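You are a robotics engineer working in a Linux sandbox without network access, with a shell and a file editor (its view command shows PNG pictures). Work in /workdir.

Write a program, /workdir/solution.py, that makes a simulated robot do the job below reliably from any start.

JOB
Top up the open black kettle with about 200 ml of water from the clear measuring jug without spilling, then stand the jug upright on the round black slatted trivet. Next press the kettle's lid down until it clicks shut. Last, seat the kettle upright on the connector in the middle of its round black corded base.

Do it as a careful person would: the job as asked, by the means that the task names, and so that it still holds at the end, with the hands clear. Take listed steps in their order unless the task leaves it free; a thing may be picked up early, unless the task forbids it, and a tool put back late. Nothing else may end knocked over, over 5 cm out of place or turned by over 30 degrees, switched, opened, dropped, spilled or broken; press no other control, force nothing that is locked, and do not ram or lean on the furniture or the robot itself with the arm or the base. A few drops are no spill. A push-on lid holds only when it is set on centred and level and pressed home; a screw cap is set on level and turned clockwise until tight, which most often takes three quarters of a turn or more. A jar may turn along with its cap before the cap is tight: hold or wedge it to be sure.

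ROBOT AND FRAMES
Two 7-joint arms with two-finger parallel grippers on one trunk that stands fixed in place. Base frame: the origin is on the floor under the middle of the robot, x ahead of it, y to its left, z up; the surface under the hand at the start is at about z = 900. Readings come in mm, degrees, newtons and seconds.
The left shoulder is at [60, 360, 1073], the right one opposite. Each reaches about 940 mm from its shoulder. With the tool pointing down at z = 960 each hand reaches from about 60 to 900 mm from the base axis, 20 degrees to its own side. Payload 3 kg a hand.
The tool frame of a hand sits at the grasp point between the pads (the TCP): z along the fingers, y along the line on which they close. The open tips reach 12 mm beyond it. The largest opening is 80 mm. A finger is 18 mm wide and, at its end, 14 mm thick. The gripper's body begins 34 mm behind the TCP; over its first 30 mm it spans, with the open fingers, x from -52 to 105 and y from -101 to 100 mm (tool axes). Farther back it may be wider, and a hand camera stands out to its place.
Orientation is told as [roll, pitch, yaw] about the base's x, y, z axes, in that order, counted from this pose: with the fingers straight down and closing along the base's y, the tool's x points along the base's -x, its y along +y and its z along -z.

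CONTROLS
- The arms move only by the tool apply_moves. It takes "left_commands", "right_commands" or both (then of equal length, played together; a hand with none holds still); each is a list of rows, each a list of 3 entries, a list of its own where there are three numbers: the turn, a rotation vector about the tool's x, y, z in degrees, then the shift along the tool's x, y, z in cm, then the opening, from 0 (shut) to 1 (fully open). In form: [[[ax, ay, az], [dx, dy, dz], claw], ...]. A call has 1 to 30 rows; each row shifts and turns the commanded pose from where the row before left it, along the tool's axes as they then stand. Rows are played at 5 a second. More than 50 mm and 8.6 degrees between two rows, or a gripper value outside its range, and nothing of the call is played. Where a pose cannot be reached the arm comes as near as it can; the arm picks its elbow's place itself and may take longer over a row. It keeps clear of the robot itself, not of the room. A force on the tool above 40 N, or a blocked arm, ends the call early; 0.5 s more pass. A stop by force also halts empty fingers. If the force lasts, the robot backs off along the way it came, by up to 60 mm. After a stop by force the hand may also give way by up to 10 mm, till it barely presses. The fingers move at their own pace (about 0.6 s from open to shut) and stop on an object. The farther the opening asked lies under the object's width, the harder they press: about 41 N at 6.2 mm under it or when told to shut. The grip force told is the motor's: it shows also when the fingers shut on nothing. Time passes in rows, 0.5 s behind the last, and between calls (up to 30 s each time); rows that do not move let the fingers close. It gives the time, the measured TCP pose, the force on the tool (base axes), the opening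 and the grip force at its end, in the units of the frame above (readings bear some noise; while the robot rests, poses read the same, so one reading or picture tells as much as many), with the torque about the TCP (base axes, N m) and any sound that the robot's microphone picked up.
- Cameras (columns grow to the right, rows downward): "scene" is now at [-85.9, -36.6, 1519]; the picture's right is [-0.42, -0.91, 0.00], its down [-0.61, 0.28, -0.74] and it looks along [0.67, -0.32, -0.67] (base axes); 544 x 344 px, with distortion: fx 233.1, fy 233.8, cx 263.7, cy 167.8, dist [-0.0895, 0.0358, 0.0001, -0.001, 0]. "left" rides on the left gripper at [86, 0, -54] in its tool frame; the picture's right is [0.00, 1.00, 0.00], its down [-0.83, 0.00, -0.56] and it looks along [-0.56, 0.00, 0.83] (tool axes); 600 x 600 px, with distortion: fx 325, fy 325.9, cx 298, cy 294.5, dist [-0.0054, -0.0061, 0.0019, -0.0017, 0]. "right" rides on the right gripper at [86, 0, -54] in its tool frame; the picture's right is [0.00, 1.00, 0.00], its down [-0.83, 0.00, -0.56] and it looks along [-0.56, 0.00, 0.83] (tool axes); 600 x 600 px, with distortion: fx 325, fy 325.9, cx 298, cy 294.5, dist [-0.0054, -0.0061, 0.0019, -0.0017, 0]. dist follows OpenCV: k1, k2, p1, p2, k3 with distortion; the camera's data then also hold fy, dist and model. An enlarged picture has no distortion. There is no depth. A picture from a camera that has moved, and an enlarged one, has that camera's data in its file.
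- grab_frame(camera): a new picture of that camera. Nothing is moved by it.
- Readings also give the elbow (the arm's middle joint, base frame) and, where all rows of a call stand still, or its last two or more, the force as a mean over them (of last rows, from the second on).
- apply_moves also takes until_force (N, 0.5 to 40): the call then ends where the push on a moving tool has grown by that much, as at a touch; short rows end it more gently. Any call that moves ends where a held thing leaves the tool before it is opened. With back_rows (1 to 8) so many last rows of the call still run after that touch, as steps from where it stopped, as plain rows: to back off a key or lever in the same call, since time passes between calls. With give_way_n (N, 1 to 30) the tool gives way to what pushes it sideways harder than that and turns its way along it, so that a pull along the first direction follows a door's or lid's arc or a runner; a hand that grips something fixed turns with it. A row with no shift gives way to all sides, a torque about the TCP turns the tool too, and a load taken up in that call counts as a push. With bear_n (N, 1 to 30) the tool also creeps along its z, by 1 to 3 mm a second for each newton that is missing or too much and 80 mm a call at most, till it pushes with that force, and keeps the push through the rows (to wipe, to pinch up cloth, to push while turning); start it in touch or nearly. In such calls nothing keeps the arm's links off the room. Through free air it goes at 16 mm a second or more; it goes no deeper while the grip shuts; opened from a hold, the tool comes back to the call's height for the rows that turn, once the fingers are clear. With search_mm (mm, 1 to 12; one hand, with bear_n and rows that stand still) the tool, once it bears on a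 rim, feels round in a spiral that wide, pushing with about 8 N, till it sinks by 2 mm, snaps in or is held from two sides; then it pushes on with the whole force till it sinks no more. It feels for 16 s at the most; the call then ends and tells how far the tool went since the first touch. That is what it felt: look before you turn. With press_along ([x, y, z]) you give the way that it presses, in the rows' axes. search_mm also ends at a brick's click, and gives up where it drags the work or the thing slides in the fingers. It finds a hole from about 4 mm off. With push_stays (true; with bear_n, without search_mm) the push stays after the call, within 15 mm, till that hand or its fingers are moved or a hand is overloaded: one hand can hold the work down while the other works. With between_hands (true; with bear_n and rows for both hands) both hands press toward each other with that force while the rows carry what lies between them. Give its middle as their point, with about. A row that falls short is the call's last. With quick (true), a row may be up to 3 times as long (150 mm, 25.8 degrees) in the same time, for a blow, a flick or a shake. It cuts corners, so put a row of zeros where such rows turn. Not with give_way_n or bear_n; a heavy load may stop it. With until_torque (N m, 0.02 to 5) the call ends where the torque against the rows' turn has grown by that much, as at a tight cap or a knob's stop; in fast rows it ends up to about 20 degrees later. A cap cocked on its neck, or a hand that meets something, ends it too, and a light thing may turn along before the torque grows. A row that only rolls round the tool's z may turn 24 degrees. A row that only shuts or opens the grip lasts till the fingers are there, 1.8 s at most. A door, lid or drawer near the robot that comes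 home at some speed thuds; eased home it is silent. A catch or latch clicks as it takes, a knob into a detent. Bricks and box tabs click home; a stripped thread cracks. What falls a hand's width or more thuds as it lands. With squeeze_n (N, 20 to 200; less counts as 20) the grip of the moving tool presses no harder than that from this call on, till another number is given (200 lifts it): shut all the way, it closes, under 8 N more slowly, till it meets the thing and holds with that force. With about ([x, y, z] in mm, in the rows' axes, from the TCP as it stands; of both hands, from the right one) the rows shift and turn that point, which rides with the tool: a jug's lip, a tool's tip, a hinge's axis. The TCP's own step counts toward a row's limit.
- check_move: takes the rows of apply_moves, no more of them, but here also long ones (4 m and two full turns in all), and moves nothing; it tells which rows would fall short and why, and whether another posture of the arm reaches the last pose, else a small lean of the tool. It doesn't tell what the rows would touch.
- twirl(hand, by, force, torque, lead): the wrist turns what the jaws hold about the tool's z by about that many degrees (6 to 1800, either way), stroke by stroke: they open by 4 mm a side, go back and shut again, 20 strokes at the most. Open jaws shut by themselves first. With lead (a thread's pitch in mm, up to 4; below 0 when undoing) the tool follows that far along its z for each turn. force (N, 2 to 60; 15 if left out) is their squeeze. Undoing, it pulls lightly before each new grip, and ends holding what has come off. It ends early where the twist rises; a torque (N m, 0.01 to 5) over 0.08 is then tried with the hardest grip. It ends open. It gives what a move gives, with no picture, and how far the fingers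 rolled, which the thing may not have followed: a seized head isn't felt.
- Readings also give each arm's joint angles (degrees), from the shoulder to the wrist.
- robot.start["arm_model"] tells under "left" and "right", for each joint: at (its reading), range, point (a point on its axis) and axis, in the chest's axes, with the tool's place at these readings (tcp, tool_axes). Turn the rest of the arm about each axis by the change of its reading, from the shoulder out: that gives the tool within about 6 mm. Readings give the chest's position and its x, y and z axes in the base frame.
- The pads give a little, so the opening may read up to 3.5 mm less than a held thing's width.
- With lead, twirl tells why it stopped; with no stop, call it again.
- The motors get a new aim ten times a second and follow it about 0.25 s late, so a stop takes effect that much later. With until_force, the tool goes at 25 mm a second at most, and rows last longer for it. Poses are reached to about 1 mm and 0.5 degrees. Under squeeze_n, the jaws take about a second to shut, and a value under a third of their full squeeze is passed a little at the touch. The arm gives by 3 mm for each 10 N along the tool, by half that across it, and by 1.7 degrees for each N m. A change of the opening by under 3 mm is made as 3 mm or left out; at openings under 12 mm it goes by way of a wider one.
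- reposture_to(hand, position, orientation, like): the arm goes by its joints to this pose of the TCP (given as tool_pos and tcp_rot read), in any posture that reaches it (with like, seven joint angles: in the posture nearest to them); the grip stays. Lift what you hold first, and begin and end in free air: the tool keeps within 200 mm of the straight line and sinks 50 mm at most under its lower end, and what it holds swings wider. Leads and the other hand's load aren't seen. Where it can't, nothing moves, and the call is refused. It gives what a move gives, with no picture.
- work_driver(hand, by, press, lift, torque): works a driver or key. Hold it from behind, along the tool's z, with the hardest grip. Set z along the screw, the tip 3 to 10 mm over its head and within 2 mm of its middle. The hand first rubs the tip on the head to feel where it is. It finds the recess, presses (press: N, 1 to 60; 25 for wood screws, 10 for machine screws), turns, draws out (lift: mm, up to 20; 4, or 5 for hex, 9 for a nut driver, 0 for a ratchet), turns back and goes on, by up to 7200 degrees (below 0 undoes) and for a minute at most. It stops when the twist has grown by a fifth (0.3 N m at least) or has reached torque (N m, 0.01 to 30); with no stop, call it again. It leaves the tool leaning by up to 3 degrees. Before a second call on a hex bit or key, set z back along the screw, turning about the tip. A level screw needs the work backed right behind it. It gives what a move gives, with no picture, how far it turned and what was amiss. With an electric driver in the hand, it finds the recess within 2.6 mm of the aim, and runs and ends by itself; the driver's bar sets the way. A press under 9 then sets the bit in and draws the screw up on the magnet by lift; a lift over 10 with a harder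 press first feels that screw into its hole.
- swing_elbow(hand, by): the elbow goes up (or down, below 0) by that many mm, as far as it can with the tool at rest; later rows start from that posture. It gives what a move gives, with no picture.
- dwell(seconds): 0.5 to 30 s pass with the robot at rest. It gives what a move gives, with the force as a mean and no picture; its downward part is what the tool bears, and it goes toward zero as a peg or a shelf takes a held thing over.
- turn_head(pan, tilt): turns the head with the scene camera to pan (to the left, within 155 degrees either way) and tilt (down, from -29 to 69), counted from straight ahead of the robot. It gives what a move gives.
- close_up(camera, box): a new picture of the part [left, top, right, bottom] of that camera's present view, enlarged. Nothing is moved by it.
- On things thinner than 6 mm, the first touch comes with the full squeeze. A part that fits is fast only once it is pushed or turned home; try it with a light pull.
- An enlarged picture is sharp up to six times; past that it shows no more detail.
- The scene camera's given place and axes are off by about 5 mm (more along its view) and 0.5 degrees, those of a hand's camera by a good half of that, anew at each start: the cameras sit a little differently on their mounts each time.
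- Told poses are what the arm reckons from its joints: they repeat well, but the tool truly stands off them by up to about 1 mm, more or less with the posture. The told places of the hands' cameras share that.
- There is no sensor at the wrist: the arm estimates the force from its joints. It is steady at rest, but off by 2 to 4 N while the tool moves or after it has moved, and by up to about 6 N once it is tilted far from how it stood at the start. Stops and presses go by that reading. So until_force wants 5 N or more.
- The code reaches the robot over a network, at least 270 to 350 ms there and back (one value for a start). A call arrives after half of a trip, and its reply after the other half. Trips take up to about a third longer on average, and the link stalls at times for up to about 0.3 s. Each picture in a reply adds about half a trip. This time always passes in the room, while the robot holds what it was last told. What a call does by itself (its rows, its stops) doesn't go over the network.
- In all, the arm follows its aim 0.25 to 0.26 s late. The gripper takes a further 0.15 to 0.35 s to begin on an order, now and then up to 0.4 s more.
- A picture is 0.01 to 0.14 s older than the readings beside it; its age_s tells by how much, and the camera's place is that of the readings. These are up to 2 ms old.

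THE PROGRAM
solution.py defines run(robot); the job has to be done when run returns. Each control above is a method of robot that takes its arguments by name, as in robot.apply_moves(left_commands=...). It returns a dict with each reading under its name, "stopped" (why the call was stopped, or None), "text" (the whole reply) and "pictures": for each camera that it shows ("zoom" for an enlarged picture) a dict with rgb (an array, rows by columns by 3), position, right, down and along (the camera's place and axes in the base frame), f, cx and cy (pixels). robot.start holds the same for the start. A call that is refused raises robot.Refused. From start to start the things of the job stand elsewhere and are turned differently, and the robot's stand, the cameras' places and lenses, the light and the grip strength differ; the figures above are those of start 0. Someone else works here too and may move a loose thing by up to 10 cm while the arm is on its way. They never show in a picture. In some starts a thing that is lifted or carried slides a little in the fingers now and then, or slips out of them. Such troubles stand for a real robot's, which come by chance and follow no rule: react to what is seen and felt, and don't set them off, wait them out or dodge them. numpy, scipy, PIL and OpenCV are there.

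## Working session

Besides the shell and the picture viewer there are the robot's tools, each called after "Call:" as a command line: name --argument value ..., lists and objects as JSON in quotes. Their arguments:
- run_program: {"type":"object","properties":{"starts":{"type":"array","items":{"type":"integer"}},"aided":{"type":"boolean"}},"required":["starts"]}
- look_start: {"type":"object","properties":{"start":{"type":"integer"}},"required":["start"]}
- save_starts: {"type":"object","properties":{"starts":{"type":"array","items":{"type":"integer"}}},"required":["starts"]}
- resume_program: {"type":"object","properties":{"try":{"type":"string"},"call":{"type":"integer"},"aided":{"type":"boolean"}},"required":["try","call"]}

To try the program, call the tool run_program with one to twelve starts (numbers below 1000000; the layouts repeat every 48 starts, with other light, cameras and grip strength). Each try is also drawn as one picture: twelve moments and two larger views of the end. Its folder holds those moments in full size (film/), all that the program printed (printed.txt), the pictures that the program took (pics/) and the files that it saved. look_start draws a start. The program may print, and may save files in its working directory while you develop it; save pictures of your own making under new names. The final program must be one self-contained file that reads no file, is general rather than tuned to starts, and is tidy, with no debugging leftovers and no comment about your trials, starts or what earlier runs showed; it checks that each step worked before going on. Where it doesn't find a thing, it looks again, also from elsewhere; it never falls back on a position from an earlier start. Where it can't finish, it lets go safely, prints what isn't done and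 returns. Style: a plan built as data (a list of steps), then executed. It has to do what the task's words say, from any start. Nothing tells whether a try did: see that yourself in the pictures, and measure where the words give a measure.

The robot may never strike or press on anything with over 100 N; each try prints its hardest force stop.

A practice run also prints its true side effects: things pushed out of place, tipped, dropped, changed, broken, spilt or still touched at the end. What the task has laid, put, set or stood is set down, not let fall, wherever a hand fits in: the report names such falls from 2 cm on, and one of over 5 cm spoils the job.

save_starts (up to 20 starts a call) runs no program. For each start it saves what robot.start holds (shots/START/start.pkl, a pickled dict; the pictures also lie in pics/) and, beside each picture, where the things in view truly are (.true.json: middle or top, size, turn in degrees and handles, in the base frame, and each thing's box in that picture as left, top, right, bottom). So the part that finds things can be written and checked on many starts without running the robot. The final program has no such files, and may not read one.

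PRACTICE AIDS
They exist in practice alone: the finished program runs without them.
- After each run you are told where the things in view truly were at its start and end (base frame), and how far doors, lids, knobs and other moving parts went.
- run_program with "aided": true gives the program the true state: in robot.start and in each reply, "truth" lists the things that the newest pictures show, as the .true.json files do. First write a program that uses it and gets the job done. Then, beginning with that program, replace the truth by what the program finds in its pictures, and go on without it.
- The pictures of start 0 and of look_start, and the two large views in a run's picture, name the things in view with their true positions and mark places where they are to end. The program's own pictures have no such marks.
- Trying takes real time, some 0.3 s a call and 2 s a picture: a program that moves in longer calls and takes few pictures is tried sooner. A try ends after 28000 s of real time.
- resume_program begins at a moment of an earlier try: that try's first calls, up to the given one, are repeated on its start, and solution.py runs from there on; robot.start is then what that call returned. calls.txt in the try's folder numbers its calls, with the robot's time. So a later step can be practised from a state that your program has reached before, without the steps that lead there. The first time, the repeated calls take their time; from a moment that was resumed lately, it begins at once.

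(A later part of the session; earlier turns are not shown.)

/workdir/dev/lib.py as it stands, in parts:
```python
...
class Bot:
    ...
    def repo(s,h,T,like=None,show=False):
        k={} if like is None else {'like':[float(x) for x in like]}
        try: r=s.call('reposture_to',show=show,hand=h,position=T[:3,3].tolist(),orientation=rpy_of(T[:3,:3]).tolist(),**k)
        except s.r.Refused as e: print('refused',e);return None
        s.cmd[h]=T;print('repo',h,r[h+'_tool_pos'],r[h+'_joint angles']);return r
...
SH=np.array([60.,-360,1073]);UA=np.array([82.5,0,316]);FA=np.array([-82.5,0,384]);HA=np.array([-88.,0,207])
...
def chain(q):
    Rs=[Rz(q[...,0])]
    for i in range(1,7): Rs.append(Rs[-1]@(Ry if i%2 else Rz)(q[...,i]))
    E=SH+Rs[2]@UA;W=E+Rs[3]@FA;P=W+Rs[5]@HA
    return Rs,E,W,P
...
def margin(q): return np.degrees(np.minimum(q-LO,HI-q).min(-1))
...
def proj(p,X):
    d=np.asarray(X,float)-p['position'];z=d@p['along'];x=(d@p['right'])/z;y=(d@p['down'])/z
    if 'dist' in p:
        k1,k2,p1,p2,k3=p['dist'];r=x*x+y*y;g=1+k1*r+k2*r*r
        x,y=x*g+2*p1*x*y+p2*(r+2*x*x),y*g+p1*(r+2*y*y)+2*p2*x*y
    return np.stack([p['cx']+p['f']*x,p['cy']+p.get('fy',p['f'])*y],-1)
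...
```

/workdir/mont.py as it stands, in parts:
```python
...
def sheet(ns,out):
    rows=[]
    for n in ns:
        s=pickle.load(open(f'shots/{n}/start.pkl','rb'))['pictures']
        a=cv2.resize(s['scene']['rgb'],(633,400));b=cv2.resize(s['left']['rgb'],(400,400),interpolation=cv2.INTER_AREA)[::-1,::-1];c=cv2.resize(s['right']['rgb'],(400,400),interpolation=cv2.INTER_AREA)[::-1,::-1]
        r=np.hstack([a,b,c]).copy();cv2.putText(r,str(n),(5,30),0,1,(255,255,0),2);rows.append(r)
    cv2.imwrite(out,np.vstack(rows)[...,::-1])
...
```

View /workdir/v/m2.png

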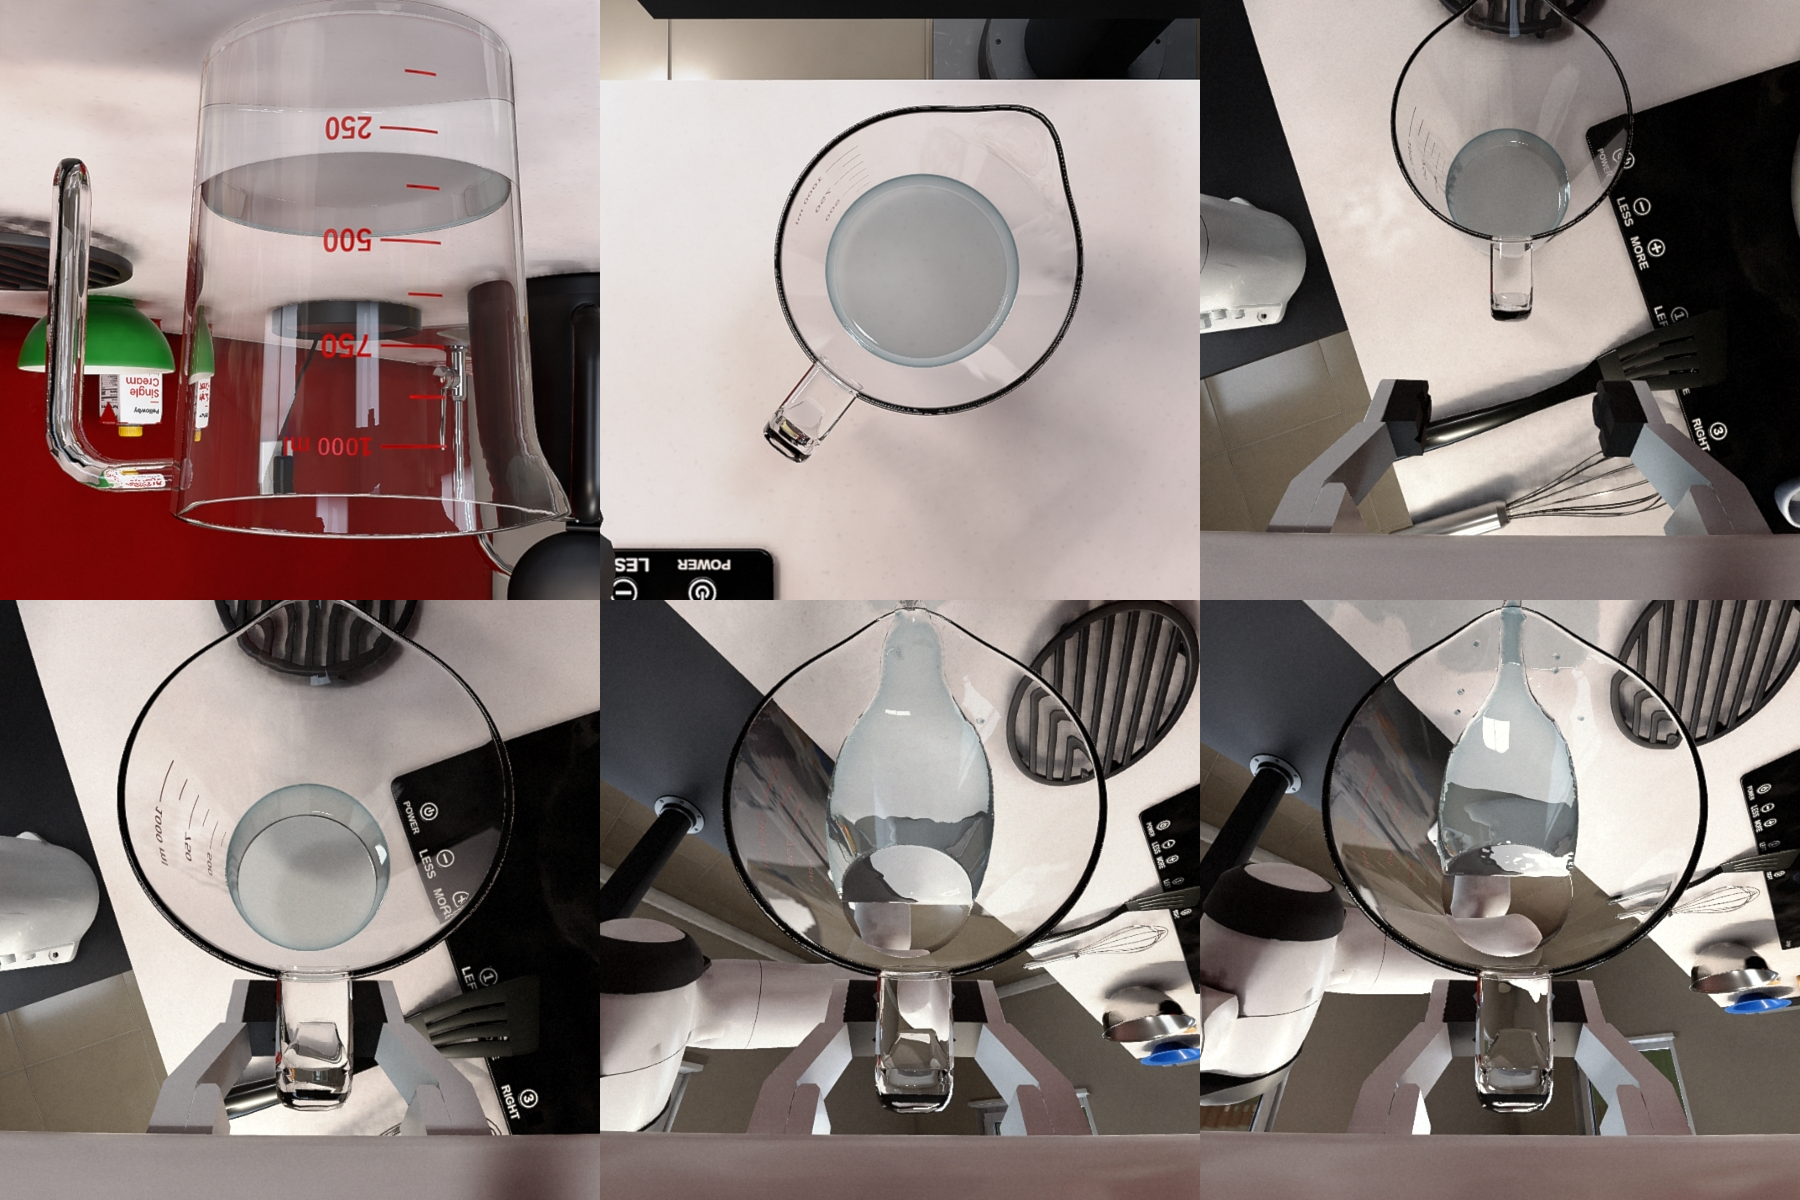

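```bash
cd /workdir && cat > fitc.py <<'EOF'
exec(open('dev/lib.py').read())
from scipy.optimize import least_squares
data=pickle.load(open('runs/012_start37/data.pkl','rb'))
def jac(q):
    Rs,E,W,P=chain(q)
    ax=np.stack([Rs[i][...,:,1 if i%2 else 2] for i in range(7)],-1)
    pts=[SH+0*E,SH+0*E,SH+0*E,E,W,W,P]
    lin=np.stack([np.cross(ax[...,i],P-pts[i]) for i in range(7)],-1)
    return np.concatenate([lin/1000,ax],-2),P,Rs[6],E
def null(q):
    J=jac(q)[0];return np.linalg.svd(J)[2][-1]
rows=[]
for seq in data:
    print('seq')
    for (qa,A,_),(qb,B,n) in zip(seq,seq[1:]):
        qa,qb=np.radians(qa),np.radians(qb);qm=(qa+qb)/2;N=null(qm);N*=np.sign(N[2])
        d=qb-qa
        print(np.degrees(qm).round(0),'null drift %.2f'%np.degrees(N@d),'|d| %.1f'%np.degrees(np.linalg.norm(d)),'marg %.0f'%margin(qb),N.round(2))
        rows.append((qm,d,N,margin(qb),n))
EOF
python fitc.py | head -120
```

```text
seq
[ -82.  -28.   95.   71.   45.  113. -134.] null drift 0.80 |d| 41.4 marg 72 [-0.06  0.47  0.6   0.06 -0.52 -0.29  0.25]
[ -62.  -24.   75.   88.   42.  100. -141.] null drift 3.67 |d| 34.6 marg 63 [ 0.41  0.56  0.1   0.06 -0.54 -0.34  0.31]
[ -52.  -28.   57.  100.   46.   92. -151.] null drift 0.70 |d| 22.2 marg 53 [-0.62 -0.43  0.22 -0.05  0.45  0.33 -0.26]
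[ -50.  -32.   47.  108.   53.   86. -160.] null drift -0.55 |d| 15.4 marg 45 [-0.67 -0.36  0.3  -0.05  0.41  0.35 -0.22]
[ -50.  -32.   43.  112.   56.   82. -165.] null drift -0.46 |d| 2.5 marg 43 [-0.68 -0.32  0.34 -0.05  0.39  0.35 -0.2 ]
seq
[ 121.   40. -128.  105.   -1.  103.   96.] null drift -0.32 |d| 22.1 marg 18 [-0.59  0.49  0.14  0.    0.42 -0.01 -0.47]
[ 108.   44. -115.   97.   -5.  106.  102.] null drift -7.50 |d| 23.9 marg 15 [ 0.39 -0.6   0.12 -0.01 -0.48  0.06  0.49]
[  96.   50. -106.   88.   -7.  109.  105.] null drift -0.17 |d| 14.3 marg 13 [ 0.22 -0.61  0.33 -0.02 -0.49  0.07  0.47]
seq
[ 20.  14.  32.  69. -10. 102.  35.] null drift -0.09 |d| 37.9 marg 51 [-0.59  0.09  0.77 -0.01 -0.21  0.03  0.12]
[ 29.  29.  28.  43. -17. 123.  29.] null drift -8.07 |d| 41.2 marg 23 [-0.4   0.11  0.8  -0.03 -0.39  0.06  0.17]
[ 36.  36.  23.  28. -19. 133.  25.] null drift -1.76 |d| 2.5 marg 22 [-0.23  0.14  0.78 -0.15 -0.52  0.11  0.13]
seq
[ -67.   46.  124.  103.  -35.   75. -194.] null drift 1.07 |d| 19.9 marg 14 [ 0.46  0.48  0.01 -0.06 -0.58  0.3   0.35]
[ -76.   48.  133.  108.  -39.   87. -197.] null drift 0.45 |d| 18.6 marg 10 [-0.57 -0.43  0.07  0.06  0.5  -0.34 -0.34]
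[ -81.   53.  142.  112.  -46.   99. -200.] null drift -10.55 |d| 20.6 marg 9 [-0.63 -0.38  0.09  0.06  0.42 -0.4  -0.32]
[ -82.   60.  149.  117.  -54.  113. -203.] null drift -8.69 |d| 19.6 marg 4 [-0.67 -0.33  0.06  0.07  0.35 -0.48 -0.3 ]
[ -78.   68.  156.  123.  -63.  130. -207.] null drift -21.19 |d| 28.4 marg 0 [-0.69 -0.27  0.01  0.07  0.27 -0.55 -0.28]
seq
[ 140.  -48.  -69.   88.  -39.   91. -199.] null drift -0.77 |d| 21.4 marg 2 [ 0.3  -0.53  0.27 -0.06 -0.59  0.32  0.32]
[ 144.  -68.  -54.   87.  -51.  105. -208.] null drift 50.95 |d| 54.4 marg 0 [ 0.38 -0.46  0.35 -0.06 -0.54  0.39  0.27]
[ 157.  -88.  -34.   83.  -69.  126. -209.] null drift 29.46 |d| 30.1 marg 0 [ 0.45 -0.29  0.5  -0.05 -0.5   0.43  0.15]
[ 163.  -93.  -26.   81.  -76.  133. -209.] null drift -0.24 |d| 0.7 marg 0 [ 0.46 -0.22  0.54 -0.03 -0.51  0.42  0.11]
[ 163.  -93.  -26.   82.  -75.  133. -209.] null drift -0.22 |d| 1.1 marg 0 [ 0.47 -0.22  0.54 -0.04 -0.5   0.42  0.12]
[ 163.  -94.  -25.   82.  -74.  134. -209.] null drift 1.95 |d| 2.5 marg 0 [ 0.47 -0.21  0.54 -0.04 -0.5   0.42  0.12]
seq
[-76. -37.  76.  83.  67. 104. 100.] null drift -0.26 |d| 20.7 marg 24 [ 0.24  0.53  0.34  0.04 -0.58 -0.43  0.15]
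[-66. -34.  70.  90.  64. 112.  91.] null drift 0.26 |d| 17.7 marg 32 [ 0.37  0.55  0.18  0.05 -0.52 -0.46  0.19]
[-58. -33.  66.  95.  61. 120.  85.] null drift -0.52 |d| 11.7 marg 37 [ 0.46  0.55  0.06  0.06 -0.45 -0.46  0.23]
seq
[-20. -60.  17. 146.   4.  52.  16.] null drift -0.42 |d| 9.9 marg 30 [-0.54 -0.14  0.32 -0.01  0.61  0.03 -0.47]
[-13. -58.  20. 142.   6.  56.  13.] null drift -0.58 |d| 9.9 marg 34 [-0.56 -0.17  0.32 -0.01  0.59  0.05 -0.46]
[ -7. -54.  22. 138.   8.  58.  10.] null drift -0.53 |d| 10.3 marg 39 [-0.58 -0.19  0.32 -0.02  0.56  0.07 -0.44]
[ -3. -48.  25. 132.  11.  60.   7.] null drift 0.90 |d| 11.7 marg 46 [-0.6  -0.21  0.34 -0.02  0.54  0.09 -0.42]
[  1. -41.  29. 124.  13.  62.   4.] null drift -0.60 |d| 12.9 marg 53 [-0.63 -0.22  0.38 -0.02  0.51  0.09 -0.38]
[  2. -36.  31. 120.  13.  63.   2.] null drift -0.09 |d| 2.6 marg 55 [-0.65 -0.22  0.4  -0.02  0.48  0.09 -0.35]
seq
[ -33.  -15.   69.   84.    5.  112. -193.] null drift -1.21 |d| 20.7 marg 11 [-0.66 -0.46  0.24 -0.01  0.39  0.04 -0.37]
[ -24.  -22.   61.   92.   -4.  103. -199.] null drift -12.48 |d| 24.4 marg 9 [-0.66 -0.44  0.27  0.01  0.41 -0.03 -0.37]
[ -14.  -26.   53.  102.  -14.   91. -200.] null drift -8.27 |d| 22.8 marg 9 [-0.66 -0.39  0.34  0.02  0.41 -0.11 -0.34]
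[  -9.  -29.   49.  110.  -21.   83. -201.] null drift -0.35 |d| 6.6 marg 8 [-0.64 -0.38  0.34  0.03  0.43 -0.16 -0.34]
seq
[ 41. -43.  -5. 124. -26. 101. 101.] null drift -0.25 |d| 13.4 marg 16 [-0.76  0.04  0.42  0.04  0.28 -0.21 -0.35]
[ 41. -34.  -2. 119. -29.  95. 105.] null drift 1.28 |d| 14.0 marg 12 [-0.76  0.01  0.49  0.04  0.28 -0.18 -0.27]
[ 40. -24.   1. 112. -33.  91. 109.] null drift 1.03 |d| 15.1 marg 8 [-0.76 -0.01  0.56  0.03  0.23 -0.15 -0.19]
[ 39. -13.   4. 103. -37.  88. 113.] null drift 0.84 |d| 16.2 marg 4 [-0.75 -0.01  0.63  0.02  0.15 -0.09 -0.1 ]
[ 39.  -2.   6.  92. -44.  88. 117.] null drift 0.57 |d| 18.3 marg 1 [-0.72 -0.    0.7   0.    0.03 -0.02 -0.01]
[ 44.   7.   3.  82. -48.  88. 119.] null drift -12.03 |d| 16.1 marg 0 [-0.67  0.01  0.74 -0.01 -0.09  0.05  0.04]
seq
[-92. -47.  62.  88.  31. 140. -27.] null drift 0.52 |d| 21.5 marg 37 [ 0.44  0.56  0.18  0.09 -0.24 -0.3   0.55]
[-89. -52.  57.  89.  46. 144. -12.] null drift 0.40 |d| 23.9 marg 33 [ 0.47  0.52  0.2   0.1  -0.26 -0.4   0.47]
[-85. -57.  52.  92.  62. 146.   5.] null drift -1.64 |d| 26.2 marg 32 [ 0.49  0.49  0.23  0.09 -0.35 -0.49  0.33]
[-80. -62.  48.  95.  77. 144.  23.] null drift -0.45 |d| 24.6 marg 35 [ 0.48  0.46  0.25  0.04 -0.45 -0.52  0.15]
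seq
[-56. -17.  40. 102.  48. 105.  79.] null drift -1.11 |d| 21.7 marg 38 [-0.76 -0.18  0.54 -0.03  0.21  0.19 -0.14]
[-51.  -2.  47.  89.  40. 111.  85.] null drift -0.73 |d| 27.3 marg 31 [-0.72 -0.02  0.69 -0.    0.03  0.02 -0.02]
[-40.  17.  52.  73.  32. 118.  93.] null drift -0.42 |d| 35.3 marg 22 [-0.53  0.19  0.77  0.03 -0.24 -0.11  0.16]
[-22.  40.  61.  45.  20. 131. 105.] null drift 21.79 |d| 58.6 marg 5 [-0.24  0.26  0.77  0.04 -0.46 -0.1   0.24]
[-12.  53.  69.  28.  12. 140. 114.] null drift -0.08 |d| 0.6 marg 5 [-0.22  0.13  0.76  0.22 -0.52 -0.13  0.15]
[-10.  54.  69.  25.  11. 141. 114.] null drift 1.88 |d| 6.3 marg 4 [ 0.02  0.23  0.73 -0.17 -0.59  0.04  0.22]
seq
[-74.  40. 127.  97. -47. 109.  82.] null drift 0.30 |d| 16.6 marg 35 [-0.58 -0.47  0.03  0.07  0.45 -0.39 -0.3 ]
[-76.  44. 131. 100. -51. 114.  68.] null drift 0.32 |d| 16.9 marg 31 [-0.59 -0.46  0.03  0.07  0.42 -0.42 -0.29]
[-79.  49. 134. 104. -56. 118.  53.] null drift 0.34 |d| 17.7 marg 28 [-0.6  -0.44  0.03  0.07  0.39 -0.46 -0.28]
[-81.  54. 138. 109. -60. 121.  38.] null drift 0.27 |d| 18.4 marg 24 [-0.61 -0.42  0.01  0.06  0.37 -0.49 -0.26]
[-83.  60. 142. 114. -65. 125.  23.] null drift 0.88 |d| 19.0 marg 20 [ 0.62  0.4   0.01 -0.06 -0.35  0.53  0.23]
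[-85.  63. 144. 117. -68. 126.  14.] null drift -0.03 |d| 3.5 marg 20 [ 0.62  0.39  0.02 -0.05 -0.34  0.55  0.21]
seq
[-77. -62.  26. 120.  66. 144.  65.] null drift -0.21 |d| 21.7 marg 35 [-0.7  -0.28  0.05 -0.08  0.21  0.54 -0.3 ]
[-80. -66.  32. 120.  78. 138.  79.] null drift -0.70 |d| 21.2 marg 32 [ 0.63  0.35  0.02  0.04 -0.34 -0.58  0.14]
[-81. -68.  39. 119.  89. 131.  93.] null drift -0.27 |d| 19.1 marg 20 [ 0.56  0.41  0.08  0.   -0.43 -0.57  0.01]
[-83. -70.  45. 116.  98. 122. 105.] null drift 0.04 |d| 18.9 marg 8 [ 0.48  0.46  0.14 -0.02 -0.48 -0.55 -0.07]
[-84. -71.  49. 114. 102. 116. 112.] null drift 0.56 |d| 3.3 marg 6 [ 0.44  0.48  0.17 -0.03 -0.5  -0.54 -0.1 ]
seq
[-13. -31.  39. 106.   7.  97. -88.] null drift -1.06 |d| 15.7 marg 69 [-0.72 -0.3   0.39 -0.01  0.35  0.05 -0.35]
[-11. -25.  40. 104.   2.  87. -98.] null drift -1.11 |d| 16.4 marg 71 [-0.72 -0.26  0.45 -0.    0.35  0.01 -0.29]
[ -10.  -18.   41.  102.   -2.   77. -108.] null drift -0.98 |d| 16.3 marg 73 [-0.73 -0.2   0.53  0.    0.32 -0.01 -0.23]
[  -9.  -12.   41.   99.   -5.   69. -118.] null drift -0.63 |d| 14.5 marg 77 [-0.73 -0.13  0.6   0.    0.23 -0.02 -0.15]
```

```bash
cd /workdir && cat > truths.py <<'EOF'
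import json,glob,pickle,os,numpy as np,math
def load(n):
    T={}
    for f in glob.glob(f'/workdir/shots/{n}/pics/*.true.json'):
        for t in json.load(open(f))['things']: T[t['name']]=t
    return T
def hd(a): return np.array([math.cos(math.radians(a)),math.sin(math.radians(a))])
def layout(n):
    T=load(n);o={}
    j=T.get('measuring jug');k=T.get('kettle')
    if j:o['jug']=np.r_[np.array(j['centre'][:2])-19*hd(j['yaw']),900,j['yaw']]
    if k:o['kettle']=np.r_[np.array(k['centre'][:2])-28.6*hd(k['yaw']),900,k['yaw']]
    for a,b in(('trivet','trivet'),('base','kettle base')):
        if b in T:o[a]=np.r_[T[b].get('top',T[b].get('centre')),T[b]['yaw']]
    return o
NS=sorted(int(x) for x in os.listdir('/workdir/shots'))
if __name__=='__main__':
    for n in NS:
        T=load(n);o=layout(n)
        print(n,[k for k in('jug','kettle','trivet','base') if k not in o],o.get('base'),T.get('tap spout',{}).get('pivot'),T.get('hob power key',{}).get('centre'),T.get('kettle base plug',{}).get('centre'))
EOF
python truths.py; python - <<'EOF'
import sys;sys.path.insert(0,'/workdir')
from truths import *
for n in(13,26,17,27): print(n,load(n).get('kettle base'),load(n).get('trivet'))
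EOF
```

```text
0 [] [804. 193. 917.  18.] None [524.0, -490.0, 905.0] None
1 [] [737. 219. 917. -59.] [790.0, 640.0, 992.0] None None
2 [] [887. 298. 917. -36.] [740.0, 590.0, 992.0] None None
3 [] [830. 255. 917. 140.] [690.0, 590.0, 992.0] None [938.0, 400.0, 1090.0]
4 [] [ 755.  236.  917. -106.] None None None
5 [] [939. 284. 917.  93.] None None None
6 [] [684. 274. 917.   5.] None [474.0, -390.0, 905.0] None
7 [] [766. 294. 917.  18.] None None None
8 [] [729. 237. 917.   8.] [740.0, 590.0, 992.0] None None
9 [] [771. 175. 917.  37.] None None None
10 [] [931. 264. 917. -25.] None None None
11 [] [826. 226. 917.  47.] [740.0, 590.0, 992.0] None None
12 [] [ 857.  291.  917. -108.] None None None
13 [] [ 869.  276.  906. -115.] None None None
14 [] [793. 154. 917. -60.] None None None
15 [] [945. 327. 917. -58.] [790.0, 640.0, 992.0] None None
16 [] [ 959.  291.  917. -121.] None None None
17 [] [868. 410. 923. 139.] None None None
18 [] [859. 316. 917. -13.] None None None
20 [] [ 777.  330.  920. -123.] [740.0, 640.0, 992.0] None None
21 [] [846. 356. 920. -78.] None None None
22 [] [ 765.  128.  917. -112.] None None None
23 [] [ 906.  220.  917. -113.] None None None
24 [] [ 958.  292.  917. -126.] None None None
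25 [] [891. 323. 917. 159.] None None None
26 [] [933. 326. 906. -45.] None None None
27 [] [930. 391. 924. 113.] [790.0, 640.0, 992.0] None None
28 [] [828. 349. 920. 117.] None [474.0, -390.0, 905.0] None
29 [] [977. 321. 906. -40.] None None None
30 [] [ 749.  286.  917. -127.] None None None
31 [] [909. 242. 917.  41.] None None None
32 [] [657. 235. 917.  -2.] None None None
33 [] [846. 293. 917.  46.] [690.0, 640.0, 992.0] None None
34 [] [ 719.  286.  920. -124.] None None None
35 [] [ 880.  265.  917. -166.] None None None
36 [] [848. 358. 917.  40.] [690.0, 640.0, 992.0] [474.0, -390.0, 905.0] None
37 [] [1056.  442.  917. -111.] None None None
38 [] [701. 241. 917. -96.] [690.0, 590.0, 992.0] None None
39 [] [911. 341. 917. -38.] [790.0, 640.0, 992.0] None None
40 [] [946. 306. 906. -80.] [790.0, 590.0, 992.0] None None
41 [] [ 906.  342.  917. -146.] [740.0, 640.0, 992.0] None None
42 [] [ 813.  274.  921. -152.] None None None
43 [] [ 909.  292.  917. -138.] [740.0, 590.0, 992.0] None None
44 [] [824. 344. 923. 135.] [690.0, 590.0, 992.0] None None
45 [] [906. 254. 917.  50.] [740.0, 590.0, 992.0] None None
46 [] [910. 242. 917. -29.] None None None
47 [] [729. 215. 917. -50.] None None None
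13 {'name': 'kettle base', 'top': [869.0, 276.0, 906.0], 'size': [20.0, 20.0], 'yaw': -115.0} {'name': 'trivet', 'centre': [628.0, -174.0, 909.0], 'size': [180.0, 180.0, 18.0], 'yaw': 167.0, 'tilt': 0, 'foot_top_z': [900.0, 918.0], 'box': [96, 226, 191, 308]}
26 {'name': 'kettle base', 'top': [933.0, 326.0, 906.0], 'size': [20.0, 20.0], 'yaw': -45.0} {'name': 'trivet', 'top': [661.0, -187.0, 918.0], 'size': [122.0, 122.0], 'yaw': -124.0}
17 {'name': 'kettle base', 'top': [868.0, 410.0, 923.0], 'size': [20.0, 20.0], 'yaw': 139.0} {'name': 'trivet', 'top': [626.0, 5.0, 918.0], 'size': [122.0, 122.0], 'yaw': -163.0}
27 {'name': 'kettle base', 'top': [930.0, 391.0, 924.0], 'size': [20.0, 20.0], 'yaw': 113.0} {'name': 'trivet', 'top': [672.0, -46.0, 918.0], 'size': [122.0, 122.0], 'yaw': -3.0}
```

```bash
cd /workdir && cat > crop.py <<'EOF'
exec(open('dev/lib.py').read())
from truths import *
import sys
ims=[]
for n in map(int,sys.argv[2:]):
    s=pickle.load(open(f'shots/{n}/start.pkl','rb'))['pictures'];o=layout(n)[sys.argv[1]]
    col=[]
    for c in('left','scene'):
        p=s[c];u=proj(p,o[:3]);w=p['f']*170/np.linalg.norm(o[:3]-p['position'])
        M=np.array([[150/w,0,150-u[0]*150/w],[0,150/w,150-u[1]*150/w]])
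        im=cv2.warpAffine(p['rgb'],M,(300,300),flags=cv2.INTER_CUBIC)
        im=(255*(im/255)**.55).astype(np.uint8)
        if c=='left': im=im[::-1,::-1].copy()
        cv2.putText(im,str(n),(5,20),0,.6,(255,255,0),2);col.append(im)
    ims.append(np.vstack(col))
cv2.imwrite('v/m.png',np.hstack(ims)[...,::-1])
EOF
python crop.py base 13 26 29 40 27 44
```

```text
(no output)
```

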